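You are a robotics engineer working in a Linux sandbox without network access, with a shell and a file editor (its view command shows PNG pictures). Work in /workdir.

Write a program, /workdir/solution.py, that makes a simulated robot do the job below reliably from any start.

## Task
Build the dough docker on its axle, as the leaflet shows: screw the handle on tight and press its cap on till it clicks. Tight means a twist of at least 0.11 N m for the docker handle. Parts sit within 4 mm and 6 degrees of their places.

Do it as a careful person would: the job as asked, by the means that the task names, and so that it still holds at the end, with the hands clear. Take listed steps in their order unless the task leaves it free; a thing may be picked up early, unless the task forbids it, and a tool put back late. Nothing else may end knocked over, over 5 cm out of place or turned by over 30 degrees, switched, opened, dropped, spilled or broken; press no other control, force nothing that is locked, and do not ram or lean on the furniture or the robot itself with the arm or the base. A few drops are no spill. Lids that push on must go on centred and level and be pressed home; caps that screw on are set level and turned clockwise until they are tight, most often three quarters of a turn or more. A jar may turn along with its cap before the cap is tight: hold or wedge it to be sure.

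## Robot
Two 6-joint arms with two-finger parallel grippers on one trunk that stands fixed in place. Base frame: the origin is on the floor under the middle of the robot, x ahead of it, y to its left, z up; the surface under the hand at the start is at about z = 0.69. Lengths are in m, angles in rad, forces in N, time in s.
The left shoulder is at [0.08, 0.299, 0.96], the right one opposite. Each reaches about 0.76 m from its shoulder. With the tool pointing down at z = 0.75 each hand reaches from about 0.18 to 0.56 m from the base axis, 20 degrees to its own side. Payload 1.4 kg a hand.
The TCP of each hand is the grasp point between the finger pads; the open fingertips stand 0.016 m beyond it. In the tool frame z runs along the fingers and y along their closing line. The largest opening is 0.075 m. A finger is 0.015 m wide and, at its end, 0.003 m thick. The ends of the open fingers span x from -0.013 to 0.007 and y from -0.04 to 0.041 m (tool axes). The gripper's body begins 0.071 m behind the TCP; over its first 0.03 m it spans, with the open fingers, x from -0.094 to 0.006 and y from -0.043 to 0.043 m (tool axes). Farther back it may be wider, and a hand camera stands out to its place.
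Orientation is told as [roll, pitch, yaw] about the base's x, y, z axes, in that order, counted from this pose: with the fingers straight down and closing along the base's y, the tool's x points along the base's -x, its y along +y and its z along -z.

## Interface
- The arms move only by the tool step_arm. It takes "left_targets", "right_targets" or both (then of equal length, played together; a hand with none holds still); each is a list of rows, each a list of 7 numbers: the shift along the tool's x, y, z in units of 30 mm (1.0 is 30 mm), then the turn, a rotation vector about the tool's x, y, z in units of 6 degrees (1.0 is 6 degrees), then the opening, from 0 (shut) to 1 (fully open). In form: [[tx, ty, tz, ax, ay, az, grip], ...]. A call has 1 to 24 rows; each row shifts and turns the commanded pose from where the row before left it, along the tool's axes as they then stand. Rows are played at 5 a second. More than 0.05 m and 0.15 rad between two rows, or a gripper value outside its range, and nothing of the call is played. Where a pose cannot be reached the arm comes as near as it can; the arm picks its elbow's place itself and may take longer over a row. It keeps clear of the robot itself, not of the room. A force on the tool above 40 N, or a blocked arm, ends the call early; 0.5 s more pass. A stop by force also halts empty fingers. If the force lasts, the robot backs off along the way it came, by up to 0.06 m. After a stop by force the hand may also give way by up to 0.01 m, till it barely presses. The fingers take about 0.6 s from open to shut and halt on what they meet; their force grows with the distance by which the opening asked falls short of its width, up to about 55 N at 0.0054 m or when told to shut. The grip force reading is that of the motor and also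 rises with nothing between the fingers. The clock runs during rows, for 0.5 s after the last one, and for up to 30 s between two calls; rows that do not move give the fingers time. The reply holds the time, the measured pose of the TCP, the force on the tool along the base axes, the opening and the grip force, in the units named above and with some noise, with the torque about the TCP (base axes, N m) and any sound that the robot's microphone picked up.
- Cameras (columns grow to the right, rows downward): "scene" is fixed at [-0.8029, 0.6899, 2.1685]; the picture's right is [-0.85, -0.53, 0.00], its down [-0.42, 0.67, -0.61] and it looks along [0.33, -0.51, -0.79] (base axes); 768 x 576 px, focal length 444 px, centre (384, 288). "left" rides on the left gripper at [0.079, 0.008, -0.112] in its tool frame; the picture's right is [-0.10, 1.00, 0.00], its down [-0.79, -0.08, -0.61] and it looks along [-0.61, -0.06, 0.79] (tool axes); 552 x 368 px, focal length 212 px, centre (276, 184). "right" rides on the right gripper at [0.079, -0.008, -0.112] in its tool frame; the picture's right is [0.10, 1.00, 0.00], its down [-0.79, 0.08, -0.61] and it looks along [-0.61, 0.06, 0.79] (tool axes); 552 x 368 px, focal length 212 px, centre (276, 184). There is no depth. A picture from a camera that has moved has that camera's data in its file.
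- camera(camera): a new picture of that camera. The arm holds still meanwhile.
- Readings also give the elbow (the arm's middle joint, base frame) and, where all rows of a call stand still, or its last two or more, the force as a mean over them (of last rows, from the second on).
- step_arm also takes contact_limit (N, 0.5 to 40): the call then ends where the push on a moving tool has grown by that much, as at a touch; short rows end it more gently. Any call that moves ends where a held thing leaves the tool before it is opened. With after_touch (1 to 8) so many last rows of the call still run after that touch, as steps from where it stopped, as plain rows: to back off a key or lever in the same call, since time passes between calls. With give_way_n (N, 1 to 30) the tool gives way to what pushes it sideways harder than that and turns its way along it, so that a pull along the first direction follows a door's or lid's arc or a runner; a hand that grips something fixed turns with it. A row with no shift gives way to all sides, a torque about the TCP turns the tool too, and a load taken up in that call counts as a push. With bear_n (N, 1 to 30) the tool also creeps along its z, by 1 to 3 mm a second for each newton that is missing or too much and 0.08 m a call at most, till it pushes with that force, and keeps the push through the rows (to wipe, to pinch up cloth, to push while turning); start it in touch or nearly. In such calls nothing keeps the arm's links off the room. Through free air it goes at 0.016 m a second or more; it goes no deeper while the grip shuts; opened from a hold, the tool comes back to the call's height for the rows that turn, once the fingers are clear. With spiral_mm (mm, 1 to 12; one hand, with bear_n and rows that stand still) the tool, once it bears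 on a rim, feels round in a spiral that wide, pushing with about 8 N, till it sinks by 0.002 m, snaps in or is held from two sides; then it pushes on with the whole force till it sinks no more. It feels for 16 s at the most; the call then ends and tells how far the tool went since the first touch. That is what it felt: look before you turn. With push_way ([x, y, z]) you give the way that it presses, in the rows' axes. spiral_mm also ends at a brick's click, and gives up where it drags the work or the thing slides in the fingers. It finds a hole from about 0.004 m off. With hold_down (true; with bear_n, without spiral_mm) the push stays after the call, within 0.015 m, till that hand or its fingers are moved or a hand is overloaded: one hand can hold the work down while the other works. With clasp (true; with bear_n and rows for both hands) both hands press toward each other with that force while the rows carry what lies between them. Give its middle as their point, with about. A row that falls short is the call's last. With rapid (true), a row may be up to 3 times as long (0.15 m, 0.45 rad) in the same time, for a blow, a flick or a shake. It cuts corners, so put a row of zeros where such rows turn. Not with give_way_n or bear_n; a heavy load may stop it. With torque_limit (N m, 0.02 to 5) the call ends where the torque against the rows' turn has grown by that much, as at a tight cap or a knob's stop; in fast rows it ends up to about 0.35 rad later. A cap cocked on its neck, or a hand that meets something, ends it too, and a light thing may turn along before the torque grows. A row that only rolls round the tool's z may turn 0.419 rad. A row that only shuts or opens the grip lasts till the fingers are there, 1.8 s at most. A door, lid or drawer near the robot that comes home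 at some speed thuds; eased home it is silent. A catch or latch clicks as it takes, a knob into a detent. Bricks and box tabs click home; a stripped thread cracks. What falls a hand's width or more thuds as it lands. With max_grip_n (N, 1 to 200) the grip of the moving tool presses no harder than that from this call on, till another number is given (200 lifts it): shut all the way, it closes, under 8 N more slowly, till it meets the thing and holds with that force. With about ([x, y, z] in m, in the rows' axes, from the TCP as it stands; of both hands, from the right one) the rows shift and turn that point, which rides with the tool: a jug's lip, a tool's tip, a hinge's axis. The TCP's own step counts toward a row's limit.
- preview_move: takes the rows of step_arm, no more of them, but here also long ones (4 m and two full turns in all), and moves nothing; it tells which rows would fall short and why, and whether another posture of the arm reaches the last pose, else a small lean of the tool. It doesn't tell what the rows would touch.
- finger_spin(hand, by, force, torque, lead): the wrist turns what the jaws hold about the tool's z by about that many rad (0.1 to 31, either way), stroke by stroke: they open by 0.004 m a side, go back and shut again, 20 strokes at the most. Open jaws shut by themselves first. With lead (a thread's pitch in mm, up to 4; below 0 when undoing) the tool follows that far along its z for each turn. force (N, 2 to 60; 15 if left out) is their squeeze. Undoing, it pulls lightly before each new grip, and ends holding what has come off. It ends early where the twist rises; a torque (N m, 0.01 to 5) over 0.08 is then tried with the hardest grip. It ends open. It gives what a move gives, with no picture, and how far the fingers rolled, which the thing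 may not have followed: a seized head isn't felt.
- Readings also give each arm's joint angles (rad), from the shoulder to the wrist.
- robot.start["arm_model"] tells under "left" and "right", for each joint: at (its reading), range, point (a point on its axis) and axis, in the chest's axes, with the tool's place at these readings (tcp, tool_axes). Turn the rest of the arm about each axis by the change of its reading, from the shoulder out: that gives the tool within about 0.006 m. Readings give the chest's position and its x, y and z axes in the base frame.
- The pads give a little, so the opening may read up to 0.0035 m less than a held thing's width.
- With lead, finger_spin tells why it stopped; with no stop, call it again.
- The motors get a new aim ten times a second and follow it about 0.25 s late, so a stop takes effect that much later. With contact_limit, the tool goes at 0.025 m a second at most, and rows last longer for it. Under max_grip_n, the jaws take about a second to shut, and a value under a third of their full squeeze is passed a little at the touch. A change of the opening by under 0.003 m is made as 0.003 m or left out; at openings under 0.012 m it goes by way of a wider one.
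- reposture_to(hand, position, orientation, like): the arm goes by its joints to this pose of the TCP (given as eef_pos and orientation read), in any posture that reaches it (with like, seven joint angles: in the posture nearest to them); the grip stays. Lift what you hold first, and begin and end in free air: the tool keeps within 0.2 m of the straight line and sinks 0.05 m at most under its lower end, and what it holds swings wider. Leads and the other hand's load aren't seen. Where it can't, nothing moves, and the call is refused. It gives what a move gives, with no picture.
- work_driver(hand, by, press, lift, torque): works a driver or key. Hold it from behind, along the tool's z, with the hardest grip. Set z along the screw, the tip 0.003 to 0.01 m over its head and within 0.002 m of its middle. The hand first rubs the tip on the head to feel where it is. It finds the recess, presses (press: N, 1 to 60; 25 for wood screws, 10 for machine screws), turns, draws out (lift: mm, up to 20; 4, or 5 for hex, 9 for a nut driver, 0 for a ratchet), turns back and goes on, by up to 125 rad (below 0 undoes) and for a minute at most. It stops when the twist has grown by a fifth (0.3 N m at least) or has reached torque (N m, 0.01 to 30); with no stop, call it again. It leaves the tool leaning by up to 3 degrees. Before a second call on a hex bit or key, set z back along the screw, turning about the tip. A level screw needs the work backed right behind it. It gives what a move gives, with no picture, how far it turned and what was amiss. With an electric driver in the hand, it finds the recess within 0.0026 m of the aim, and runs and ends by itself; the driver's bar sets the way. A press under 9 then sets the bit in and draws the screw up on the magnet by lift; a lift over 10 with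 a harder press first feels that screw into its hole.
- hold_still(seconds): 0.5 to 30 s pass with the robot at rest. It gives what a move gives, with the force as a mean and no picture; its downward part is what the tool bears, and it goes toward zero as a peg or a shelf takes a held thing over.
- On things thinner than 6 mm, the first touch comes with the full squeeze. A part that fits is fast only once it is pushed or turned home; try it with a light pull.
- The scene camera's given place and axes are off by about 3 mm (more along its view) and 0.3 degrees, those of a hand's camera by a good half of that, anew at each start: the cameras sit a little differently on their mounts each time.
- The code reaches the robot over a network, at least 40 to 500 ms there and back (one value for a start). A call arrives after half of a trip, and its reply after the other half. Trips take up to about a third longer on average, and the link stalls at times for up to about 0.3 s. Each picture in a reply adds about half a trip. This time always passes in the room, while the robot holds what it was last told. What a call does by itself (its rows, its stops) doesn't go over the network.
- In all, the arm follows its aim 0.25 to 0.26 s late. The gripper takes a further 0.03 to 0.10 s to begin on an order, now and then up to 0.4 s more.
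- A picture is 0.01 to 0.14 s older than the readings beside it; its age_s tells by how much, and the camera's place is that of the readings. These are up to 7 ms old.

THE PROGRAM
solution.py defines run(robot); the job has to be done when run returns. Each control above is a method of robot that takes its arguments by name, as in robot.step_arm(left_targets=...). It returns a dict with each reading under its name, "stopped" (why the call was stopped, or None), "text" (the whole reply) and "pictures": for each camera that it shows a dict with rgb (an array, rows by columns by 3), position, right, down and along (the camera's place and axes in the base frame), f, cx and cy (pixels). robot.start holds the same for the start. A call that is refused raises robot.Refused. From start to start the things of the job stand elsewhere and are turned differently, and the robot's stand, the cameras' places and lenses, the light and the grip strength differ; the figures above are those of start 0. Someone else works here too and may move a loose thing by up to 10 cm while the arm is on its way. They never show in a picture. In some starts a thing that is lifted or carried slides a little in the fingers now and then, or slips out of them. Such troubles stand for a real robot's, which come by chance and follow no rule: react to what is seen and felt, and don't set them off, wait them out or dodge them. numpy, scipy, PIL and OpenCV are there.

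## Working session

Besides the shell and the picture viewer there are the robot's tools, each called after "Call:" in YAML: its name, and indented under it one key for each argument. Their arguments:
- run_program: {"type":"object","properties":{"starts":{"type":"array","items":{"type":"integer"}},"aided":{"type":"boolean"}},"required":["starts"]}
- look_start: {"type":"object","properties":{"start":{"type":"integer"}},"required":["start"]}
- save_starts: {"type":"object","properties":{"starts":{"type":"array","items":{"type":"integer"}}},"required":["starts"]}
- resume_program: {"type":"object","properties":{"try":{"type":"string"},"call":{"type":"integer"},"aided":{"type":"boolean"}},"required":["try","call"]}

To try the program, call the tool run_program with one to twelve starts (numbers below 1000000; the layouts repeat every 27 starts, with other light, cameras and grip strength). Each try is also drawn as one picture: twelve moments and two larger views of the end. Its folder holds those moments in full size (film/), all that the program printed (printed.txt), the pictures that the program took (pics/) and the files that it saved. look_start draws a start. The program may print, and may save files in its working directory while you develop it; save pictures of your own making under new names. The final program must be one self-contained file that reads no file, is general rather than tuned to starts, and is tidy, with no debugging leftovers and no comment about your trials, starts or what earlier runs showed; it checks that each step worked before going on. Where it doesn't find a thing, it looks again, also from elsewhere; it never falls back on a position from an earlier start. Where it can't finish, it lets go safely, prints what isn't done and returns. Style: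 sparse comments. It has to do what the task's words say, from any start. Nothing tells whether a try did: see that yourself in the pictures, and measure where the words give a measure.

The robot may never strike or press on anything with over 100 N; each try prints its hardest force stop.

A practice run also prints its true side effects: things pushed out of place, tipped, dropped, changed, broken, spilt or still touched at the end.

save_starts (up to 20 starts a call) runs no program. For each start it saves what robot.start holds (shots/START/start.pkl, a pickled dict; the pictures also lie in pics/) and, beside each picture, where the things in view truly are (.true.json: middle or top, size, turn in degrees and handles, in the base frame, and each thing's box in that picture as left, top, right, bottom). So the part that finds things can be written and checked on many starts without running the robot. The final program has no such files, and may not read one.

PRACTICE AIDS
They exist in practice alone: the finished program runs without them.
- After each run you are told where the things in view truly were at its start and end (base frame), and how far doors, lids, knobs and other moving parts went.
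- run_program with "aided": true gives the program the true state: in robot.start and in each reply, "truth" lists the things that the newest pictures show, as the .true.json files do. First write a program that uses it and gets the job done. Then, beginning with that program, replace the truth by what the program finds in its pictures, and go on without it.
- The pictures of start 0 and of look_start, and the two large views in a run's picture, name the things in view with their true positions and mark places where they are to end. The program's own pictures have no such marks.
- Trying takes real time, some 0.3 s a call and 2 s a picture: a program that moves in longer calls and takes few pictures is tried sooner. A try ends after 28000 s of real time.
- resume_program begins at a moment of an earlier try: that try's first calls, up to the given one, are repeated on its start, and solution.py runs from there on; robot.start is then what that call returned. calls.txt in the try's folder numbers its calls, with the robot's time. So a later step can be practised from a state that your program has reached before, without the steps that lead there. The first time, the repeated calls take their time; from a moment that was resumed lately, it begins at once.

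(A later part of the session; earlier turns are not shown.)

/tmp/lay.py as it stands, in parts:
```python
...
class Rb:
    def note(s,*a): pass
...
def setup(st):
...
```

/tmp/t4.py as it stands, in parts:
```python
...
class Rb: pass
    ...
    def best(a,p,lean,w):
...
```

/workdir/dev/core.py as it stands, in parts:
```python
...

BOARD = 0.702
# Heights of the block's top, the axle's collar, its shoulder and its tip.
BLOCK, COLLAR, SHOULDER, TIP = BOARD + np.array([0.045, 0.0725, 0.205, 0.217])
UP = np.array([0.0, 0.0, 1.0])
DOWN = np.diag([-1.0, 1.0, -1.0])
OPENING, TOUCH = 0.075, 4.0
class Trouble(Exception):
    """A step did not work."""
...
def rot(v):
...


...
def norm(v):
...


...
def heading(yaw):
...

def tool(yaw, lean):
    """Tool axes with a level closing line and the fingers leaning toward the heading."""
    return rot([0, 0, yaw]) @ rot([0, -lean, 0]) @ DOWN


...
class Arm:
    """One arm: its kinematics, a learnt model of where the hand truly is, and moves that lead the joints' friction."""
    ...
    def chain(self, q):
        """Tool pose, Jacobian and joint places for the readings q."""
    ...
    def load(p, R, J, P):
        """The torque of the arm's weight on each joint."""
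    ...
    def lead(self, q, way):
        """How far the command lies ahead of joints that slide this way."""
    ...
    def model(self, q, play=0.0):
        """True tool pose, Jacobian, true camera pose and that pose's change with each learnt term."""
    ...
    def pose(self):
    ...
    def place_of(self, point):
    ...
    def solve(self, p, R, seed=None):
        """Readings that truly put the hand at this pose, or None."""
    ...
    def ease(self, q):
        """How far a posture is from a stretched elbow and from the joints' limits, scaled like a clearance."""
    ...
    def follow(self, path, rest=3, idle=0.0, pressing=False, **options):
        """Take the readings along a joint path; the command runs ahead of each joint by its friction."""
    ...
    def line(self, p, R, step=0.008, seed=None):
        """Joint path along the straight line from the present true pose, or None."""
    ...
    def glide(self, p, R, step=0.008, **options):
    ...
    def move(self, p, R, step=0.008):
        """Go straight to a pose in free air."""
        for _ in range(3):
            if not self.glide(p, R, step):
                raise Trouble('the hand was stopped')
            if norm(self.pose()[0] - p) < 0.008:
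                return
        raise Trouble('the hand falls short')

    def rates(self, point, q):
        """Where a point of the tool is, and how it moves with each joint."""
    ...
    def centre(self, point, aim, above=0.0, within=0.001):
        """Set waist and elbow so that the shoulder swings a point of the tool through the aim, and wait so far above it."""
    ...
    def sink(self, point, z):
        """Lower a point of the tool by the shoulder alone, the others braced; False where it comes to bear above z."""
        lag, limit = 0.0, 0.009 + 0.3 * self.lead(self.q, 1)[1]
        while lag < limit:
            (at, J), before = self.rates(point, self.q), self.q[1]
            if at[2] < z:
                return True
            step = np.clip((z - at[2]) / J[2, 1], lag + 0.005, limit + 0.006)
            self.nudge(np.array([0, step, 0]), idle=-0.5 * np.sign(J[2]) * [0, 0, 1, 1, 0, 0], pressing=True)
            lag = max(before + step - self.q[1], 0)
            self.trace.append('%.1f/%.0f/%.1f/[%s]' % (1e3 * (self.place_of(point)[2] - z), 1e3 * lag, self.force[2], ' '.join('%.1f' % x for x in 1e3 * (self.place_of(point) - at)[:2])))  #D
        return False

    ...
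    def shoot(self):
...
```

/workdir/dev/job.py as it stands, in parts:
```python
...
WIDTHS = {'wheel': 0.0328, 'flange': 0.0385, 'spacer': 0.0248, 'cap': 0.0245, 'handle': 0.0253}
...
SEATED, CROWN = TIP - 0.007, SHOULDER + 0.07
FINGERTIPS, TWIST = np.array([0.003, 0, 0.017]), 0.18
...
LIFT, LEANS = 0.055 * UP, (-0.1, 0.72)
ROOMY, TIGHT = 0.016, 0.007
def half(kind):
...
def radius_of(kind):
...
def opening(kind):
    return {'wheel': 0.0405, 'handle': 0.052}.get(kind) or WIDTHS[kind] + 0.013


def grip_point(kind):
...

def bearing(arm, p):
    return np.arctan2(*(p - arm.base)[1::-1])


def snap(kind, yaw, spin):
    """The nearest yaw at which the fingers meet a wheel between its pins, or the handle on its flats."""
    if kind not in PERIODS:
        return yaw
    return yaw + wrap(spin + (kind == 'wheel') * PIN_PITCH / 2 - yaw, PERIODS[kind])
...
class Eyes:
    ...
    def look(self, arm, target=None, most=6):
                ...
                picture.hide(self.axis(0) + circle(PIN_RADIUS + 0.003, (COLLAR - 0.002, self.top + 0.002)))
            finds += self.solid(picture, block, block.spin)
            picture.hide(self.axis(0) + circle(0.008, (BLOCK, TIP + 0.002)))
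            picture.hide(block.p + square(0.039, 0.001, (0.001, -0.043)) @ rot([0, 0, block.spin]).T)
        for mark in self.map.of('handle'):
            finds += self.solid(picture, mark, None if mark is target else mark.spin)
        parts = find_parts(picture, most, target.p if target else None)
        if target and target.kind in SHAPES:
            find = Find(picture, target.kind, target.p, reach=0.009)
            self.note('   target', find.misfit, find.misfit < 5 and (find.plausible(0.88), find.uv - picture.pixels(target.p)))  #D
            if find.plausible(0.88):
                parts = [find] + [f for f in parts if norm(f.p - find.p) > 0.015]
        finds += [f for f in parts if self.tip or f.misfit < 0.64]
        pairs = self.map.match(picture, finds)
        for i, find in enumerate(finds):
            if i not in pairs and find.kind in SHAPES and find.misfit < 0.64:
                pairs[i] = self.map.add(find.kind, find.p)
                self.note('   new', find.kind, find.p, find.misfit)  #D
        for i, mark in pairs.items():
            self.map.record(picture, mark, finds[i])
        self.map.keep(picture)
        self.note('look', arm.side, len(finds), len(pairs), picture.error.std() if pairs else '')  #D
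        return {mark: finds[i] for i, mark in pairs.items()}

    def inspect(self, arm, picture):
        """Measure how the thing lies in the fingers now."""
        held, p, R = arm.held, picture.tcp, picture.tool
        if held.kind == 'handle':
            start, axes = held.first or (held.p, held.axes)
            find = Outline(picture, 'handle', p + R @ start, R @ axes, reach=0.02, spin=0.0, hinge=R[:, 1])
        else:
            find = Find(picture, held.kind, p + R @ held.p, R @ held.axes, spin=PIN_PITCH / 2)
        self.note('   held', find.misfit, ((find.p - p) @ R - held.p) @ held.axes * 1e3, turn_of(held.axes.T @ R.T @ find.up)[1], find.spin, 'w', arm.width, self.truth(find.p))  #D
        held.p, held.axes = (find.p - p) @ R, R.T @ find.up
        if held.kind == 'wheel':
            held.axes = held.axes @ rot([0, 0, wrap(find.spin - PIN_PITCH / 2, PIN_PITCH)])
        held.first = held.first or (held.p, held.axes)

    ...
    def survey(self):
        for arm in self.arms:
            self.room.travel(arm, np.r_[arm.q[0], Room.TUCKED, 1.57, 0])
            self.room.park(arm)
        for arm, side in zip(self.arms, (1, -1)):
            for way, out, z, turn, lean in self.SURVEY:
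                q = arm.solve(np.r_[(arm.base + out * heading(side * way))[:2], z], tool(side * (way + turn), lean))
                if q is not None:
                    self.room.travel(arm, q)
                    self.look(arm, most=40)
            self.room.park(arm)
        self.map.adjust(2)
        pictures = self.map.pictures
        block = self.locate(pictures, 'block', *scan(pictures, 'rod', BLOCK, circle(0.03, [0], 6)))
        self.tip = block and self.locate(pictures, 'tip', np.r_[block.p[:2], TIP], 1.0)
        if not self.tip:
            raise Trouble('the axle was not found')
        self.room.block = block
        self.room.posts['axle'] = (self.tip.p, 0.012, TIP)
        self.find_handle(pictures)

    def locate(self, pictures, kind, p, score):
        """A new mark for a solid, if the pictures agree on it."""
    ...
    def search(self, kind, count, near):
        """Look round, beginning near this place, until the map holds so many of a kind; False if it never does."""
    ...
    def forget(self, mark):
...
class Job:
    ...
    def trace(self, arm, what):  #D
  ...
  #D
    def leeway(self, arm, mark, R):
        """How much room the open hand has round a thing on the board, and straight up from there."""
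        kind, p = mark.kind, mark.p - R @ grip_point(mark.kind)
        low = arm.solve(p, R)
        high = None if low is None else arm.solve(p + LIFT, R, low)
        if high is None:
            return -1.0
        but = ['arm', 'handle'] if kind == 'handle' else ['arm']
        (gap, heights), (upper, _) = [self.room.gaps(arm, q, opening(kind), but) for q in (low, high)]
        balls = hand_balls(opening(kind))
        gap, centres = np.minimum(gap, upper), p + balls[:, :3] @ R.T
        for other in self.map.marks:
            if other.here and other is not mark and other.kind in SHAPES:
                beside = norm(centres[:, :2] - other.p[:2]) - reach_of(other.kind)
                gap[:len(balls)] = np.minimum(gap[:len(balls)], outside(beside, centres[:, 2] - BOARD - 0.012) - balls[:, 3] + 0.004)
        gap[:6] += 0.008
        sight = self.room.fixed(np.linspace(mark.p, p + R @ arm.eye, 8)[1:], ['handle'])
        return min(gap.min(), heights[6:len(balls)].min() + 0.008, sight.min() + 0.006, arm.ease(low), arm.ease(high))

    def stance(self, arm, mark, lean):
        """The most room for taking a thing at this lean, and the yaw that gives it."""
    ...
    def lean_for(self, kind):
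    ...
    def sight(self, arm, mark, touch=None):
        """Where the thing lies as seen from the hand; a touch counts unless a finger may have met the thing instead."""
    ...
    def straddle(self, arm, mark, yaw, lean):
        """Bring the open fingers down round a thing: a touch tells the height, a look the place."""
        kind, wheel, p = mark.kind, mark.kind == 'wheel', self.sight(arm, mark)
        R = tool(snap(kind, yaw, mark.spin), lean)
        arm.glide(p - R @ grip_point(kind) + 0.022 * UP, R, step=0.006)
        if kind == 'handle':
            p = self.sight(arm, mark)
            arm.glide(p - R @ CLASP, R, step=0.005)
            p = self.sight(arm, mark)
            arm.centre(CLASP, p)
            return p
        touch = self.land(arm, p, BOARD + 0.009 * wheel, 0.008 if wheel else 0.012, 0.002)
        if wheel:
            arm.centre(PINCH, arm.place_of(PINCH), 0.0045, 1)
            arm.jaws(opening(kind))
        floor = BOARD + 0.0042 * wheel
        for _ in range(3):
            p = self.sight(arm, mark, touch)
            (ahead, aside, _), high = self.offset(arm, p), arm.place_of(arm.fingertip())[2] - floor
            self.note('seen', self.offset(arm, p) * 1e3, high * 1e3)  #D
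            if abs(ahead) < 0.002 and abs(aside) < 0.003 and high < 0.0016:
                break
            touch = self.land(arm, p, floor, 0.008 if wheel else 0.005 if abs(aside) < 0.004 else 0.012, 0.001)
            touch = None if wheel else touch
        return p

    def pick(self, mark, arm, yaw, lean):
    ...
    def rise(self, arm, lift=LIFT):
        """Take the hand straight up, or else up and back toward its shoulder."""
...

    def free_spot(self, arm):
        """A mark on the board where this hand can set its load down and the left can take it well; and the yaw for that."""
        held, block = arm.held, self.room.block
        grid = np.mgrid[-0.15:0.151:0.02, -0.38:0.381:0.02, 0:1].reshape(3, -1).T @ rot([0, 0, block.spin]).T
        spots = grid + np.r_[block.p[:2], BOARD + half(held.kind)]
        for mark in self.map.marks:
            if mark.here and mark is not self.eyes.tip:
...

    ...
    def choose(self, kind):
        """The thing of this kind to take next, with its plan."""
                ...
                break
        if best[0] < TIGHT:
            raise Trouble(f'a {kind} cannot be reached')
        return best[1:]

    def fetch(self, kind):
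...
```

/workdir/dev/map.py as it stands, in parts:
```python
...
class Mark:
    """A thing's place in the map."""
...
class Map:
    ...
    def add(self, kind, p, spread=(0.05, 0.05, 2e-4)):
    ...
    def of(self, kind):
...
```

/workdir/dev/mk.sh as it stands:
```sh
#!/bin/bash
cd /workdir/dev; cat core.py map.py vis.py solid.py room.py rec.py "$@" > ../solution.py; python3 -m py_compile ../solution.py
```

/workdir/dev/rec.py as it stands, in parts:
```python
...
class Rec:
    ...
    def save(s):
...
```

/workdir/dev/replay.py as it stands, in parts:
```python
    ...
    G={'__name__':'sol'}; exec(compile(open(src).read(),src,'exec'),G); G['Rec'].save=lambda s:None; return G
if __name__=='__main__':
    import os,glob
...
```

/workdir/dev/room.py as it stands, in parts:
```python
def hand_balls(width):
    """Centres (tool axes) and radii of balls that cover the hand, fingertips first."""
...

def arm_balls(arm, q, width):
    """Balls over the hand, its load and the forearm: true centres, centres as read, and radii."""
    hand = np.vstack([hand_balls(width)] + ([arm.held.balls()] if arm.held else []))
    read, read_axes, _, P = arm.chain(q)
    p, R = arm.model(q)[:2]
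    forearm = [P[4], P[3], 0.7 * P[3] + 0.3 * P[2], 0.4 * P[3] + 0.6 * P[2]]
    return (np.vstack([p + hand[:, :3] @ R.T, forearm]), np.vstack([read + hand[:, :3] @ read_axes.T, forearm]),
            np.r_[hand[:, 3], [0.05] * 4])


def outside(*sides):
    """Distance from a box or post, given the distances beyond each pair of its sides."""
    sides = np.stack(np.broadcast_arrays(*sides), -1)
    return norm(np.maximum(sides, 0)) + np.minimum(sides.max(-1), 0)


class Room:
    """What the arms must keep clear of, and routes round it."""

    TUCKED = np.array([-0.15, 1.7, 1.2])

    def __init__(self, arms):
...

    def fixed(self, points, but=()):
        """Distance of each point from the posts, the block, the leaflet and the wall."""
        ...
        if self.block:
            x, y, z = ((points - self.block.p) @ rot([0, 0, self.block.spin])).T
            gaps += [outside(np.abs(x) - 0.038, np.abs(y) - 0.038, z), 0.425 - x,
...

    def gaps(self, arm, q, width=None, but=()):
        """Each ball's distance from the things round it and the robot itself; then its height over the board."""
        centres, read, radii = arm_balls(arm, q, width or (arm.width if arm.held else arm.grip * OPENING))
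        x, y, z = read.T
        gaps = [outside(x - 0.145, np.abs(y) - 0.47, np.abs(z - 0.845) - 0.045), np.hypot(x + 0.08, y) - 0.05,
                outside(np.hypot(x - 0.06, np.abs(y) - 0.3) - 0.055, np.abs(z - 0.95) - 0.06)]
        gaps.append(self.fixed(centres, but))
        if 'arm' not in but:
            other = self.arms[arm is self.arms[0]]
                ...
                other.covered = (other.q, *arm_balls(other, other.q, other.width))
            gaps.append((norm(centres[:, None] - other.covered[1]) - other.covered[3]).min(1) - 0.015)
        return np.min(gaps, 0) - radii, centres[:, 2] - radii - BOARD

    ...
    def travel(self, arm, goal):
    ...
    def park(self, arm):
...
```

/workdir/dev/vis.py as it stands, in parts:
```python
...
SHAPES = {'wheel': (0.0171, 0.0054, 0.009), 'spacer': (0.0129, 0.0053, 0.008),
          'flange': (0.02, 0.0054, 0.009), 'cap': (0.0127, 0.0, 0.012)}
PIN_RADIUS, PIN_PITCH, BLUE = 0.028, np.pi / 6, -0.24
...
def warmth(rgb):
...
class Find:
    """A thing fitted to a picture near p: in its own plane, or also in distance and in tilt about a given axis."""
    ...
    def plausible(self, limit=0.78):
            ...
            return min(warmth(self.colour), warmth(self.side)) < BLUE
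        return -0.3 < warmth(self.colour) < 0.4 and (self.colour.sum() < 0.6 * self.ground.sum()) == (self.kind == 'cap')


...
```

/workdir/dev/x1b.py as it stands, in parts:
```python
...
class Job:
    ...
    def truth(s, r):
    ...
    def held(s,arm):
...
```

Call:
run_program:
  starts: [12]
  aided: true

```text
start 12: the program ran to its end; ended at 79 s after 424 calls; force stops 0; side effects: none; picture: runs/022_start12/film.png
truly, at the start (base frame, m): end flange middle [0.254, 0.225, 0.706], turned -90.0 degrees; pin wheel middle [0.481, 0.341, 0.706], turned -160.0 degrees; spacer ring middle [0.469, 0.08, 0.706], turned -56.0 degrees; pin wheel middle [0.246, 0.465, 0.706], turned -57.0 degrees; spacer ring middle [0.459, 0.01, 0.706], turned -22.0 degrees; pin wheel middle [0.513, 0.531, 0.706], turned 25.0 degrees; spacer ring middle [0.474, -0.06, 0.706], turned 12.0 degrees; pin wheel middle [0.523, 0.443, 0.706], turned 174.0 degrees; spacer ring middle [0.397, 0.068, 0.706], turned -27.0 degrees; pin wheel middle [0.349, 0.428, 0.706], turned -21.0 degrees; spacer ring middle [0.379, 0.0, 0.706], turned 80.0 degrees; pin wheel middle [0.339, 0.547, 0.706], turned 73.0 degrees; spacer ring middle [0.394, -0.07, 0.706], turned 114.0 degrees; pin wheel middle [0.2, 0.344, 0.706], turned -20.0 degrees; end flange middle [0.254, 0.145, 0.706], turned 148.0 degrees; docker handle middle [0.434, -0.135, 0.737], turned -90.0 degrees
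truly, at the end (base frame, m): end flange middle [0.254, 0.225, 0.706], turned -90.0 degrees; pin wheel middle [0.481, 0.341, 0.706], turned -160.0 degrees; spacer ring middle [0.469, 0.08, 0.706], turned -56.0 degrees; pin wheel middle [0.246, 0.465, 0.706], turned -57.0 degrees; spacer ring middle [0.459, 0.01, 0.706], turned -22.0 degrees; pin wheel middle [0.513, 0.531, 0.706], turned 25.0 degrees; spacer ring middle [0.474, -0.06, 0.706], turned 12.0 degrees; pin wheel middle [0.523, 0.443, 0.706], turned 174.0 degrees; spacer ring middle [0.397, 0.068, 0.706], turned -27.0 degrees; pin wheel middle [0.349, 0.428, 0.706], turned -21.0 degrees; spacer ring middle [0.379, 0.0, 0.706], turned 80.0 degrees; pin wheel middle [0.339, 0.547, 0.706], turned 73.0 degrees; spacer ring middle [0.394, -0.07, 0.706], turned 114.0 degrees; pin wheel middle [0.2, 0.344, 0.706], turned -20.0 degrees; end flange middle [0.254, 0.145, 0.706], turned 148.0 degrees; docker handle middle [0.434, -0.135, 0.737], turned -90.0 degrees
```

```bash
cd /workdir/dev; cat > /tmp/t23.py <<'E'
import sys,re; sys.path.insert(0,'/workdir/dev'); from replay import *
G=load(); globals().update({k:v for k,v in G.items() if k[0]!='_'})
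np.set_printoptions(precision=3,suppress=True,linewidth=200)
L=pickle.load(open('/workdir/runs/022_start12/log.pkl','rb')); O=pickle.load(open('/workdir/runs/022_start12/prev.pkl','rb'))
class Rb: pass
rb=Rb(); rb.start=L[0][2]; arms=[Arm(rb,'left'),Arm(rb,'right')]; room=Room(arms); a=arms[0]
if __name__=='__main__':
  for o in O[:7]: print(np.array(o[:5]),len(o[5]),o[6][:400].replace('\n',' | '))
E
python3 /tmp/t23.py
```

```text
[0.066 0.75  0.    0.474 0.72 ] 23 left hand would fall short: row 21, 22, 23 (row 21: the arm would meet the robot's body; short by 0.012 m and 0.0 rad; no clear posture reaches the last pose from here; it does with the tool turned by [-0.384, -0.017, -0.349] rad about the base axes)
[-1.054  0.223  0.     0.205  0.775] 23 left hand would fall short: row 17, 18, 19, 20, 21, 22, 23 (row 17: the arm would meet the robot's body; short by 0.01 m and 0.0 rad; no clear posture reaches the last pose from here)
[ 0.278 -0.172 -0.35   0.269  0.775] 23 left hand would fall short: row 20, 21, 22, 23 (row 20: the arm would meet the robot's body; short by 0.004 m and 0.0 rad; no clear posture reaches the last pose from here; it does with the tool turned by [-0.14, 0.471, -0.175] rad about the base axes)
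[-0.954  0.588  0.     0.227  0.72 ] 15 every row is in reach
[-2.049  0.203 -0.35   0.131  0.72 ] 23 left hand would fall short: row 17, 18, 19, 20, 21, 22, 23 (row 17: the arm would meet the robot's body; short by 0.012 m and 0.0 rad; no clear posture reaches the last pose from here)
[1.402 0.08  0.    0.49  0.72 ] 23 left hand would fall short: row 19, 20, 21, 22, 23 (row 19: the arm would meet the robot's body; short by 0.005 m and 0.0 rad; no clear posture reaches the last pose from here; it does with the tool turned by [-0.419, -0.297, -0.035] rad about the base axes)
[-1.9    0.77   0.     0.058  0.72 ] 23 left hand would fall short: row 16, 17, 18, 19, 20, 21, 22, 23 (row 16: the arm would meet the robot's body; short by 0.005 m and 0.0 rad; no clear posture reaches the last pose from here)
```

```bash
cd /workdir/dev; cat > /tmp/t24.py <<'E'
from t23 import *
D=[]
for yaw,lean,roll,y,z,aims,text in O:
    m=re.search(r"\(row (\d+): ([^;]*); short by ([\d.]+) m and ([\d.]+)",text)
    if not m: continue
    k=int(m[1])-1
    if 'body' not in m[2] or k<5: print('skip',k,m[2],round(yaw,2),round(lean,2)); continue
    q=aims[k]+(aims[k-1]-aims[k])*min(float(m[3])/0.01,1)
    c,rd,rad=arm_balls(a,q,0.0375); x,yy,zz=rd.T
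    gs=np.array([outside(x - 0.145, np.abs(yy) - 0.47, np.abs(zz - 0.845) - 0.045), np.hypot(x + 0.08, yy) - 0.05, outside(np.hypot(x - 0.06, np.abs(yy) - 0.3) - 0.055, np.abs(zz - 0.95) - 0.06)])-rad
    D.append((yaw,lean,roll,y,z,gs.min(),*np.unravel_index(gs.argmin(),gs.shape),*rd[gs.min(0).argmin()],*q))
D=np.array(D); print(len(D)); np.save('/tmp/D.npy',D)
for b in np.unique(D[:,7]):
    s=D[:,7]==b; print(int(b),s.sum(),np.percentile(D[s,5],[0,10,50,90,100])*1e3,'yaw',np.percentile(D[s,0],[10,50,90]),'z',np.percentile(D[s,10],[10,50,90]))
E
cd /tmp; python3 t24.py | tail -32
```

```text
377
4 6 [17.748 20.375 27.586 29.779 29.982] yaw [1.18 1.53 1.81] z [0.815 0.817 0.818]
5 3 [21.288 23.342 31.559 32.105 32.241] yaw [-1.975 -1.854 -1.599] z [0.816 0.818 0.818]
6 19 [ 9.586 14.324 27.101 39.131 41.189] yaw [1.389 1.704 1.907] z [0.779 0.787 0.799]
7 35 [ 0.206  9.811 27.771 40.399 47.399] yaw [-2.016 -1.535 -1.248] z [0.777 0.783 0.831]
8 3 [-0.949 -0.737  0.109 12.902 16.1  ] yaw [2.034 2.134 2.447] z [0.787 0.788 0.794]
10 7 [ 7.235 17.044 28.255 39.41  41.174] yaw [1.874 1.89  2.272] z [0.797 0.824 0.866]
11 27 [14.055 17.574 40.001 45.771 49.894] yaw [-2.569 -2.118 -1.851] z [0.793 0.824 0.862]
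15 1 [-3.042 -3.042 -3.042 -3.042 -3.042] yaw [-0.684 -0.684 -0.684] z [0.807 0.807 0.807]
16 1 [16.596 16.596 16.596 16.596 16.596] yaw [1.517 1.517 1.517] z [0.894 0.894 0.894]
17 19 [-46.218 -41.866  -1.415  18.524  25.825] yaw [-1.517  0.066  1.721] z [0.874 0.884 0.93 ]
18 15 [-26.937 -25.764  -5.588   1.954   4.483] yaw [-0.435  0.015  0.344] z [0.788 0.797 0.893]
19 228 [-43.663 -16.82    0.549  11.362  25.792] yaw [-0.951  0.076  0.945] z [0.791 0.841 0.886]
21 10 [-22.091 -17.545  -7.666  15.447  29.13 ] yaw [-1.627 -0.712  0.307] z [0.919 0.93  0.934]
22 3 [17.245 17.459 18.314 20.78  21.397] yaw [-1.81  -1.708 -1.68 ] z [1.057 1.07  1.071]
```

```bash
cd /tmp; cat > /tmp/t25.py <<'E'
from t23 import *
from scipy.optimize import least_squares
D=np.load('/tmp/D.npy'); Q=D[:,-6:]
C=[a.chain(q) for q in Q]; P=np.array([c[0] for c in C]); R=np.array([c[1] for c in C]); J=np.array([c[3] for c in C])
def gap(v,parts=False):
    x0,zl,zh,yw,rr=v[:5]; B=v[5:].reshape(-1,4)
    c=P[:,None]+np.einsum('nij,bj->nbi',R,B[:,:3]); x,y,z=np.moveaxis(c,-1,0)
    g=outside(x-0.145,np.abs(y)-yw,np.maximum(zl-z,z-zh))-B[:,3]
    g=np.minimum(g,outside(np.hypot(x-0.06,np.abs(y)-0.3)-rr,np.abs(z-0.95)-0.06)-B[:,3])
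    return g if parts else g.min(1)
rng=np.random.default_rng(0); best=None
B0=np.array([[-0.06,0.03,-0.086,0.06],[-0.06,-0.03,-0.086,0.06],[0.08,0,-0.125,0.035],[-0.044,0,-0.17,0.05],[-0.02,0.03,-0.05,0.04],[-0.02,-0.03,-0.05,0.04],[0.03,0,-0.12,0.03]])
for k in range(12):
    v0=np.r_[0.145,0.8,0.89,0.47,0.055,(B0+rng.normal(size=B0.shape)*0.01*(k>0)).ravel()]
    s=least_squares(lambda v:np.r_[gap(v),0.03*(v-v0)],v0,loss='soft_l1',f_scale=0.003)
    if best is None or s.cost<best.cost: best=s
v=best.x; print(v[:5]); print(v[5:].reshape(-1,4)); g=gap(v); print(np.percentile(g,[0,2,10,50,90,98,100])*1e3, np.bincount(gap(v,True).argmin(1)))
for i in np.argsort(-np.abs(g))[:14]: print(D[i,:5],round(g[i]*1e3),gap(v,True)[i].argmin(),P[i])
E
python3 t25.py
```

```text
[0.145 0.806 0.844 0.423 0.02 ]
[[-0.058  0.035 -0.058  0.054]
 [-0.079 -0.044 -0.06   0.043]
 [ 0.088  0.009 -0.121  0.036]
 [-0.046 -0.    -0.173  0.055]
 [-0.007  0.05  -0.058  0.038]
 [-0.012 -0.044 -0.052  0.045]
 [ 0.046  0.004 -0.116  0.035]]
[-10.001  -6.903  -2.886   0.051   2.471   4.603   8.455] [ 24  58 174  10  34  57  20]
[-0.388  0.079  0.     0.473  0.72 ] -10 5 [0.166 0.473 0.72 ]
[-1.43   0.018  0.     0.063  0.72 ] -10 1 [0.2   0.063 0.72 ]
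[ 0.373  0.602 -0.35   0.463  0.72 ] -9 5 [0.18  0.463 0.72 ]
[-1.13   0.069  0.     0.488  0.72 ] 8 1 [0.2   0.488 0.72 ]
[-0.019  0.006  0.     0.435  0.72 ] -8 2 [0.249 0.435 0.72 ]
[-1.533 -0.037  0.     0.041  0.72 ] -8 1 [0.206 0.041 0.72 ]
[ 2.091 -0.064  0.     0.338  0.775] 8 0 [0.268 0.338 0.775]
[-1.391 -0.089  0.     0.404  0.72 ] -7 5 [0.2   0.404 0.72 ]
[-1.535 -0.106 -0.35   0.377  0.775] -7 5 [0.206 0.377 0.775]
[ 0.159 -0.191  0.35   0.179  0.775] 7 4 [0.177 0.179 0.775]
[-1.399 -0.1    0.     0.32   0.72 ] -7 5 [0.2  0.32 0.72]
[1.711 0.067 0.    0.412 0.72 ] -6 4 [0.209 0.412 0.72 ]
[-1.12   0.691  0.     0.024  0.72 ] 6 5 [0.23  0.024 0.72 ]
[1.689 0.201 0.    0.462 0.72 ] -6 6 [0.17  0.462 0.72 ]
```

```bash
cd /workdir/runs; grep -E "^\[(3[89]|4[0-7])\]" 021_start42/notes.txt | grep -v TRUE.*TRUE | cut -c1-200 | tail -22;  grep -E "^\[(4[0-8])\]" 021_start31/notes.txt | cut -c1-200 | tail -12; cd ../dev;  python3 pics.py 021_start42 /tmp/v137.png 3 1.0 0,0,552,368 39-47
```

```text
[38]    solid block 0.5118 [-0.8 -0.3]
[38]    target 0.584 (np.True_, array([0.1974, 0.208 ]))
[38] look left 4 4 2.7655
[42] land (1.1 -18.5 21.2) (1.3 -1.0 12.3) 12.0/0/0.6/[-5.0 3.0] 10.8/18/5.7/[-0.9 0.6]
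[42] landed [1.712  1.3422 4.0815] tip 3.8 [-1.4 -0.5  5.7] TRUE flange d=[1.5 2.5 0.4] yaw -90.0 tilt 0
[43]    target 0.9383 (False, array([ 0.2913, -0.083 ]))
[43] look left 1 1 9.2742
[43] TROUBLE the flange is not where it was
[45] search flange [0.355 0.128 0.702]
[47]    solid block 0.4631 [0.2 1.2]
[47]    new flange [0.3556 0.1277 0.7065] 0.5322
[47] look left 10 10 0.995
[47] plan flange [0.354  0.1284 0.7065] 0.0362 ('left', -0.529, 0.38)
[40]    target 0.5461 (np.True_, array([ 0.0666, -1.9135]))
[40] look left 5 5 1.1043
[45] land (-0.9 -13.2 21.8) (-1.0 1.1 12.9) 11.1/0/0.8/[-4.3 4.0] 7.8/13/6.2/[-1.6 1.5] 7.6/20/8.7/[-0.1 0.1]
[45] landed [ 1.3079 -1.1284  1.1459] tip 0.6 [-1.9  2.2  8.7] TRUE wheel d=[ 58.5 -34.3   0.4] yaw 93.0 tilt 0
[46]    target 0.9135 (False, array([10.4014,  4.7199]))
[46]    new flange [0.3989 0.1043 0.7065] 0.6094
[46] look left 2 2 1.2737
[46] TROUBLE the flange is not where it was
[48] plan flange [ 0.3508 -0.0575  0.7064] 0.0302 ('left', -0.8881, 0.45)
```

View /tmp/v137.png

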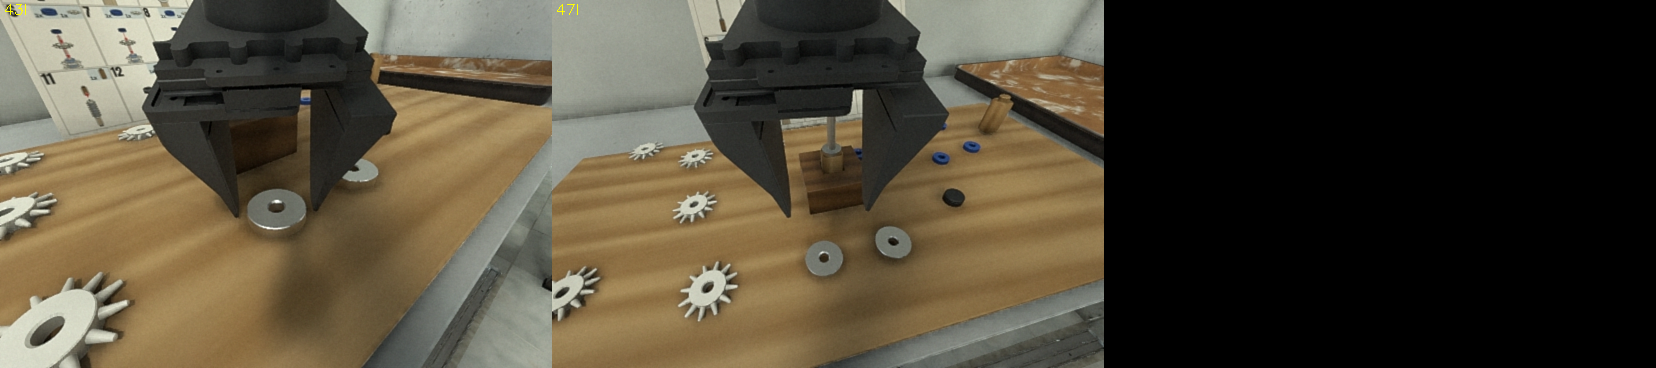

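```bash
cd /workdir/dev; cp core.py core_v3.py; cp job.py job_v3.py; cp room.py room_v3.py; cp vis.py vis_v3.py
python3 - <<'E'
import re
def sub(f,a,b,n=1):
    s=open(f).read(); assert s.count(a)>=1,(f,a); assert n!=1 or s.count(a)==1,(f,a,s.count(a)); open(f,'w').write(s.replace(a,b))
# ---- core
sub('core.py','''        lag, limit = 0.0, 0.009 + 0.3 * self.lead(self.q, 1)[1]
        while lag < limit:
            (at, J), before = self.rates(point, self.q), self.q[1]
            if at[2] < z:
                return True
''','''        lag, skid, limit = 0.0, 0.0, 0.009 + 0.3 * self.lead(self.q, 1)[1]
        for _ in range(12):
            (at, J), before = self.rates(point, self.q), self.q[1]
            if at[2] < z:
                return True
            if lag > limit or skid > 0.001:
                break
''')
sub('core.py','''            lag = max(before + step - self.q[1], 0)
''','''            lag, moved = max(before + step - self.q[1], 0), self.place_of(point) - at
            skid += (moved[2] > -0.0005) * max(moved @ heading(bearing(self, at)), 0)
''')
sub('core.py','''def tool(yaw, lean):
    """Tool axes with a level closing line and the fingers leaning toward the heading."""
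    return rot([0, 0, yaw]) @ rot([0, -lean, 0]) @ DOWN
''','''def bearing(arm, p):
    return np.arctan2(*(p - arm.base)[1::-1])


def tool(yaw, lean, roll=0.0):
    """Tool axes with the fingers leaning toward the heading; without roll their closing line is level."""
    return rot([0, 0, yaw]) @ rot([roll, 0, 0]) @ rot([0, -lean, 0]) @ DOWN
''')
sub('job.py','''def bearing(arm, p):
    return np.arctan2(*(p - arm.base)[1::-1])


''','')
sub('core.py','''BOARD = 0.702
''','''COUNTER, BOARD = 0.69, 0.702
''')
# ---- room
sub('room.py','''def arm_balls(arm, q, width):
    """Balls over the hand, its load and the forearm: true centres, centres as read, and radii."""
    hand = np.vstack([hand_balls(width)] + ([arm.held.balls()] if arm.held else []))
    read, read_axes, _, P = arm.chain(q)
    p, R = arm.model(q)[:2]
    forearm = [P[4], P[3], 0.7 * P[3] + 0.3 * P[2], 0.4 * P[3] + 0.6 * P[2]]
    return (np.vstack([p + hand[:, :3] @ R.T, forearm]), np.vstack([read + hand[:, :3] @ read_axes.T, forearm]),
            np.r_[hand[:, 3], [0.05] * 4])
''','''def arm_balls(arm, q, width):
    """Centres and radii of balls over the hand, its load and the forearm."""
    hand = np.vstack([hand_balls(width)] + ([arm.held.balls()] if arm.held else []))
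    p, R = arm.model(q)[:2]
    return np.vstack([p + hand[:, :3] @ R.T, forearm(arm.chain(q)[3])]), np.r_[hand[:, 3], [0.05] * 4]


def forearm(joints):
    return np.array([joints[4], joints[3], 0.7 * joints[3] + 0.3 * joints[2], 0.4 * joints[3] + 0.6 * joints[2]])


def trunk_gap(arm, q):
    """How far the arm is from where the robot halts it before its own trunk, mast and shoulders."""
    guard = np.array([[x, side * y, -0.057, r] for x, y, r in ((-0.068, 0.04, 0.049), (-0.01, 0.047, 0.042)) for side in (-1, 1)]
                     + [[0.088, 0, -0.121, 0.037], [0.046, 0, -0.116, 0.035], [-0.046, 0, -0.173, 0.055], [0, 0, 0, 0.03]])
    p, R, _, joints = arm.chain(q)
    x, y, z = np.vstack([p + guard[:, :3] @ R.T, forearm(joints)]).T
    gaps = [outside(x - 0.145, np.abs(y) - 0.43, np.abs(z - 0.825) - 0.02), np.hypot(x + 0.08, y) - 0.05,
            outside(np.hypot(x - 0.06, np.abs(y) - 0.3) - 0.055, np.abs(z - 0.95) - 0.06)]
    return (np.min(gaps, 0) - np.r_[guard[:, 3], [0.05] * 4]).min()
''')
sub('room.py','''        centres, read, radii = arm_balls(arm, q, width or (arm.width if arm.held else arm.grip * OPENING))
        x, y, z = read.T
        gaps = [outside(x - 0.145, np.abs(y) - 0.47, np.abs(z - 0.845) - 0.045), np.hypot(x + 0.08, y) - 0.05,
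                outside(np.hypot(x - 0.06, np.abs(y) - 0.3) - 0.055, np.abs(z - 0.95) - 0.06)]
        gaps.append(self.fixed(centres, but))
''','''        centres, radii = arm_balls(arm, q, width or (arm.width if arm.held else arm.grip * OPENING))
        gaps = [self.fixed(centres, but), trunk_gap(arm, q) + radii]
''')
sub('room.py','other.covered[3]','other.covered[2]')
sub('room.py','''    def fixed(self, points, but=()):''','''    def local(self, points):
        """Places in the board's axes, from the top of the block in its middle."""
        return (points - self.block.p) @ rot([0, 0, self.block.spin])

    def inland(self, points):
        """How far places lie inside the board's rim."""
        return (BOARD_HALF - np.abs(self.local(points)[..., :2])).min(-1)

    def fixed(self, points, but=()):''')
sub('room.py','((points - self.block.p) @ rot([0, 0, self.block.spin])).T','self.local(points).T')
sub('core.py','''# Heights of the block's top''','''BOARD_HALF = np.array([0.19, 0.42])
# Heights of the block's top''')
# ---- vis
sub('vis.py','''        return -0.3 < warmth(self.colour) < 0.4 and (self.colour.sum() < 0.6 * self.ground.sum()) == (self.kind == 'cap')
''','''        top, side = self.colour.sum() / self.ground.sum(), self.side.sum() / self.ground.sum()
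        return -0.3 < warmth(self.colour) < 0.45 and (top < 0.6 or top < 0.9 and side < 0.6 if self.kind == 'cap' else top > 0.6)
''')
# ---- job
sub('job.py',"{'wheel': 0.0405, 'handle': 0.052}","{'wheel': 0.0405, 'cap': 0.047, 'handle': 0.052}")
sub('job.py','''            find = Find(picture, target.kind, target.p, reach=0.009)
''','''            find = Find(picture, target.kind, target.p, target.up, reach=0.009)
            rivals = [f for f in parts if norm(f.p - find.p) < 0.02]
''')
sub('job.py','''            if find.plausible(0.88):
                parts = [find] + [f for f in parts if norm(f.p - find.p) > 0.015]
''','''            if find.plausible(0.88 if rivals else 1.0):
                parts = [find] + [f for f in parts if f not in rivals]
''')
sub('job.py','''            if i not in pairs and find.kind in SHAPES and find.misfit < 0.64:
''','''            if i not in pairs and find.kind in SHAPES and find.misfit < 0.64 and not self.stray(find):
''')
sub('job.py','''    def inspect(self, arm, picture):''','''    def stray(self, find):
        """Whether a find is more likely a dark patch beyond the board."""
        return bool(self.tip) and self.room.inland(find.p) < (0.015 if find.kind == 'cap' else -0.005)

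    def inspect(self, arm, picture):''')
sub('job.py','''        self.room.posts['axle'] = (self.tip.p, 0.012, TIP)
''','''        self.room.posts['axle'] = (self.tip.p, 0.012, TIP)
        for mark in filter(self.stray, self.map.marks):
            mark.here = False
''')
sub('job.py','''    def leeway(self, arm, mark, R):
        """How much room the open hand has round a thing on the board, and straight up from there."""
        kind, p = mark.kind, mark.p - R @ grip_point(mark.kind)
''','''    def leeway(self, arm, mark, R, shut=False):
        """How much room the open hand has round a thing, or the shut hand on top of it, and straight up from there."""
        kind, width = mark.kind, 0.001 if shut else opening(mark.kind)
        p = mark.p + (half(kind) * UP - R @ FINGERTIPS if shut else -R @ grip_point(kind))
''')
sub('job.py','''[self.room.gaps(arm, q, opening(kind), but) for q in (low, high)]
        balls = hand_balls(opening(kind))''','''[self.room.gaps(arm, q, width, but) for q in (low, high)]
        balls = hand_balls(width)''')
sub('job.py','''        for _ in range(3):
            p = self.sight(arm, mark, touch)''','''        for slack in (0.002, 0.0035, 0.005):
            p = self.sight(arm, mark, touch)''')
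sub('job.py','abs(ahead) < 0.002 and','abs(ahead) < slack and')
sub('job.py','''    def free_spot(self, arm):''','''    def spare(self, kind, places):
        """How far a thing's edge would be from the block, the other things and the board's rim at these places."""
        x, y, _ = self.room.local(places).T
        gaps = [outside(np.abs(x) - 0.038, np.abs(y) - 0.038), self.room.inland(places)]
        gaps += [norm((places - m.p)[:, :2]) - radius_of(m.kind) for m in self.map.marks if m.here and m.kind in WIDTHS]
        return np.min(gaps, 0) - radius_of(kind)

    def havens(self, mark):
        """Near places to which a thing can slide straight and where a hand can take it well."""
        kind, lean, found = mark.kind, self.lean_for(mark.kind), 0
        for distance in (0.04, 0.06, 0.09, 0.12):
            for angle in np.arange(12) * np.pi / 6:
                way = np.r_[mark.p[:2], BOARD + half(kind)] + np.outer(np.linspace(0, distance, 12), heading(angle))
                spare, spot = self.spare(kind, way), Mark(kind, way[-1], (0.01, 0.01, 2e-4))
                spot.spin = mark.spin
                if spare[-1] > 0.015 and spare.min() > min(spare[0], 0.005) - 0.001 and any(
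                        self.stance(arm, spot, lean)[0] > 0.02 for arm, lean in ((self.left, lean), (self.right, 0.35))):
                    found += 1
                    yield spot
            if found > 3:
                break

    def slide_plan(self, mark):
        """The room there is for sliding a thing to a better place, and with which arm and tool axes, and where to."""
        poses, mark.here = [], False
        for arm, turn, lean, roll in itertools.product(self.arms, np.arange(-8, 9) * 0.3, (0.2, 0.45, 0.7), (0, 0.35, -0.35)):
            R = tool(bearing(arm, mark.p) + turn, lean, roll)
            gap = min(self.leeway(arm, mark, R, True), 0.02) if norm((mark.p - arm.base)[:2]) < 0.7 else -1.0
            poses.append((gap, 0.001 * abs(turn) + 0.004 * abs(roll) + 0.004 * abs(lean - 0.4), arm, R))
        plans = [(-1.0, -1.0)]
        for spot in self.havens(mark):
            way, midway = spot.p - mark.p, Mark(mark.kind, (mark.p + spot.p) / 2, spot.spread)
            for gap, cost, arm, R in sorted(poses, key=lambda pose: pose[1] - pose[0])[:25]:
                gap = min(gap, self.leeway(arm, midway, R, True), self.leeway(arm, spot, R, True))
                plans.append((gap - cost - 0.05 * norm(way) + 0.003 * R[:, 0] @ way / norm(way), gap, arm, R, spot))
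        mark.here = True
        return max(plans, key=lambda plan: plan[0])[1:]

    def slide(self, mark, arm, R, spot):
        """Draw a thing along under the shut fingertips."""
        top = half(mark.kind) * UP
        self.room.park(self.arms[arm is self.left])
        mark.failures += 1
        arm.grip = 0.0
        self.room.travel(arm, arm.solve(mark.p + top - R @ FINGERTIPS + LIFT, R))
        p = self.sight(arm, mark)
        arm.glide(p + top - R @ FINGERTIPS + 0.018 * UP, R, step=0.006)
        arm.centre(FINGERTIPS, p + top, 0.008, 0.002)
        arm.sink(FINGERTIPS, p[2] - 0.006)
        self.trace(arm, 'hook')  #D
        self.note('hooked', (arm.place_of(FINGERTIPS) - p - top) * 1e3, arm.force, self.truth(p))  #D
        arm.shoot()  #D
        at, R = arm.pose()
        down = arm.line(at - 0.005 * UP, R)
        along = down and arm.line(at - 0.005 * UP + spot.p - p, R, 0.004, down[-1])
        if not along:
            raise Trouble('a place is out of reach')
        self.eyes.forget(mark)
        self.lost = spot.p
        arm.follow(down + along, pressing=True)
        self.note('drawn', (arm.place_of(FINGERTIPS) - spot.p - top) * 1e3, arm.force)  #D
        arm.shoot()  #D
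        self.rise(arm)
        self.staged = self.map.add(mark.kind, spot.p, spot.spread)
        self.sight(arm, self.staged)
        self.lost = None
        self.note('slid', (self.staged.p - spot.p) * 1e3, self.truth(spot.p))  #D

    def free_spot(self, arm):''')
sub('job.py','''        if best[0] < TIGHT:
            raise Trouble(f'a {kind} cannot be reached')
        return best[1:]
''','''        if best[0] < ROOMY and kind in SHAPES:
            for mark in self.map.of(kind):
                gap, *plan = self.slide_plan(mark)
                self.note('slide plan', mark.p, gap, plan and (plan[0].side, plan[1][:, 2], plan[2].p - mark.p))  #D
                if gap > max(best[0], TIGHT):
                    self.slide(mark, *plan)
                    return None
        if best[0] < TIGHT:
            raise Trouble(f'a {kind} cannot be reached')
        return best[1:]
''')
sub('job.py','''        for _ in range(3):
            mark, arm, yaw, lean = self.choose(kind)
            self.pick(mark, arm, yaw, lean)
''','''        for _ in range(5):
            plan = self.choose(kind)
            if not plan:
                continue
            arm = plan[1]
            self.pick(*plan)
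''')
E
./mk.sh job.py
cat > /tmp/t26.py <<'E'
from t23 import *
D=np.load('/tmp/D.npy'); g=np.array([trunk_gap(a,q) for q in D[:,-6:]]); print(np.percentile(g,[0,2,10,50,90,98,100])*1e3)
print(trunk_gap(a,np.r_[-0.5,Room.TUCKED,1.57,0]))
E
cd /tmp; python3 t26.py
cat > /tmp/t27.py <<'E'
from lay import *
for st,kind,xy in ((12,'wheel',(0.2,0.344)),(17,'spacer',(0.53,0.088)),(26,'spacer',(0.512,0.128)),(5,'cap',(0.476,0.165)),(18,'cap',(0.5,0.137)),(8,'wheel',(0.564,0.419)),(10,'wheel',(0.664,0.301)),(21,'wheel',(0.653,0.312))):
    job=setup(st); t0=time.time(); tip=job.eyes.tip.p
    mark=min(job.map.of(kind),key=lambda m:norm(m.p[:2]-xy)); mark.p[:2]=xy
    for m in job.map.of(kind):
        if m is not mark: m.here=False
    job.room.posts['stack']=(tip,PIN_RADIUS,0.9)
    if kind=='cap': job.room.posts['axle']=(tip,0.018,CROWN+0.005)
    g=job.plan(mark)[0]; t1=time.time(); gap,*plan=job.slide_plan(mark)
    print(st,kind,'pick %.1f (%.0fs) slide %.1f'%(g*1e3,t1-t0,gap*1e3),plan and (plan[0].side,plan[1][:,2],-plan[1][:,0],plan[2].p-mark.p),'%.0fs'%(time.time()-t1),flush=True)
E
python3 t27.py
```

```text
[-33.838 -11.49   -6.329  -1.404   4.892   7.443   9.841]
0.11120462410147777
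12 wheel pick -25.2 (0s) slide -4.2 ('left', array([-0.243,  0.306, -0.921]), array([0.414, 0.891, 0.187]), array([ 0.078, -0.045,  0.   ])) 2s
17 spacer pick 0.5 (1s) slide 15.0 ('left', array([ 0.111, -0.687, -0.718]), array([ 0.586, -0.538,  0.605]), array([0.03 , 0.052, 0.   ])) 3s
26 spacer pick -8.2 (1s) slide 2.3 ('right', array([ 0.088,  0.69 , -0.718]), array([0.568, 0.558, 0.605]), array([ 0.  , -0.09,  0.  ])) 3s
5 cap pick 4.5 (1s) slide 20.0 ('left', array([-0.137, -0.515, -0.846]), array([ 0.454, -0.792,  0.409]), array([0.03 , 0.052, 0.   ])) 3s
18 cap pick 13.9 (1s) slide 19.4 ('left', array([-0.18 , -0.618, -0.765]), array([-0.214, -0.734,  0.644]), array([0.02 , 0.035, 0.   ])) 4s
8 wheel pick 23.8 (0s) slide 20.0 ('left', array([ 0.423,  0.1  , -0.9  ]), array([0.876, 0.207, 0.435]), array([-0.06 ,  0.   ,  0.005])) 1s
10 wheel pick 29.8 (0s) slide 20.0 ('left', array([ 0.644,  0.001, -0.765]), array([0.765, 0.001, 0.644]), array([-0.06 ,  0.   ,  0.005])) 1s
21 wheel pick 36.7 (0s) slide 20.0 ('left', array([ 0.644,  0.013, -0.765]), array([0.765, 0.016, 0.644]), array([-0.06 ,  0.   ,  0.001])) 2s
```

```bash
cat > /tmp/t28.py <<'E'
from lay import *
rng=np.random.default_rng(0)
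for st,kind,xy in ((12,'wheel',(0.2,0.344)),(26,'spacer',(0.512,0.128))):
    job=setup(st); t0=time.time(); tip=job.eyes.tip.p
    mark=min(job.map.of(kind),key=lambda m:norm(m.p[:2]-xy)); mark.p[:2]=xy
    for m in job.map.of(kind): m.here=False
    job.room.posts['stack']=(tip,PIN_RADIUS,0.88)
    for off in (0,0.011 if kind=='wheel' else 0.008):
        m=Mark(kind,mark.p+[off,0,0],(1,1,1)); out=[]
        for k in range(6000):
            arm=job.arms[k%2]; v=rng.uniform([-3.1,-0.3,-0.8],[3.1,0.95,0.8]); R=tool(*v); g=job.leeway(arm,m,R,True)
            if g>-0.02:
                p=m.p+half(kind)*UP-R@FINGERTIPS; lo=arm.solve(p,R); hi=arm.solve(p+LIFT,R,lo)
                out.append((g,k%2,*v,trunk_gap(arm,lo),trunk_gap(arm,hi),arm.ease(lo),arm.ease(hi),job.room.fixed(np.linspace(m.p,p+R@arm.eye,8)[1:]).min()+0.006))
        out=np.array(sorted(out,reverse=True)); print(st,off,len(out)); print(out[:7]*[1e3,1,1,1,1,1e3,1e3,1e3,1e3,1e3])
E
cd /tmp; python3 t28.py
```

```text
12 0 485
[[ 35.427   0.      0.813  -0.18    0.659  35.91   35.427 131.966 109.971 128.105]
 [ 34.914   0.     -0.916  -0.07   -0.728  35.165  34.914 117.239  84.862 181.49 ]
 [ 34.065   0.      0.779  -0.139   0.654  34.396  34.065 135.053 116.979 134.512]
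 [ 34.058   0.     -0.821   0.01   -0.772  35.074  34.858 112.329  80.753 184.283]
 [ 33.557   0.     -0.963  -0.072  -0.712  33.777  33.557 120.265  87.29  180.79 ]
 [ 33.55    0.      0.655  -0.295   0.529  33.55   35.86  134.453 120.599 144.889]
 [ 33.312   0.      0.765  -0.228   0.704  41.169  40.467 127.239  99.82  123.099]]
12 0.011 571
[[ 39.94    0.     -0.651  -0.271  -0.518  39.94   45.333 130.275 107.472 173.306]
 [ 38.534   0.      1.192  -0.069   0.682  39.914  39.776 126.899  95.037  96.854]
 [ 38.419   0.     -1.006  -0.217  -0.58   39.004  38.419 130.626 101.225 170.408]
 [ 38.406   0.     -1.038  -0.061  -0.687  41.878  41.754 119.377  86.44  172.918]
 [ 38.379   0.      1.052  -0.22    0.595  38.959  38.379 127.573 101.888 111.127]
 [ 37.638   0.      1.142  -0.214   0.616  38.217  37.638 126.052  96.873 105.81 ]
 [ 37.497   0.      0.839  -0.288   0.597  46.47   45.629 125.135 100.004 117.949]]
26 0 617
[[  9.576   0.     -1.028   0.692  -0.665 261.494 255.771  35.339  36.722   9.576]
 [  8.92    1.      0.606   0.545   0.8   209.394 227.348  19.789  24.747  10.076]
 [  8.216   1.      2.423   0.789  -0.673 210.077 228.573   9.802   9.802  35.126]
 [  8.201   0.     -0.788   0.391  -0.562 262.707 258.214  31.358  30.243   8.201]
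 [  8.14    0.     -0.635   0.165  -0.415 267.21  269.202  13.42    9.345   8.14 ]
 [  7.624   0.     -0.815   0.435  -0.547 257.327 252.654  38.733  37.697   7.624]
 [  7.447   0.     -1.306   0.7    -0.416 260.456 255.69   34.859  34.066  18.027]]
26 0.008 627
[[ 16.408   0.     -1.217   0.686  -0.507 267.087 265.829  20.001  19.772  23.748]
 [ 15.206   0.     -1.227   0.608  -0.423 266.349 262.289  25.335  23.693  24.788]
 [ 13.76    0.     -0.893   0.379  -0.464 268.415 264.885  21.071  18.419  13.76 ]
 [ 13.363   1.      0.62    0.61    0.775 208.691 226.793  26.883  31.473  14.215]
 [ 13.228   0.     -1.181   0.453  -0.374 268.49  267.276  16.914  13.228  24.415]
 [ 11.214   1.      0.562   0.543   0.575 208.671 227.696  18.566  20.044  11.214]
 [ 10.409   1.      0.497   0.487   0.604 208.873 227.541  11.808  13.485  10.409]]
```

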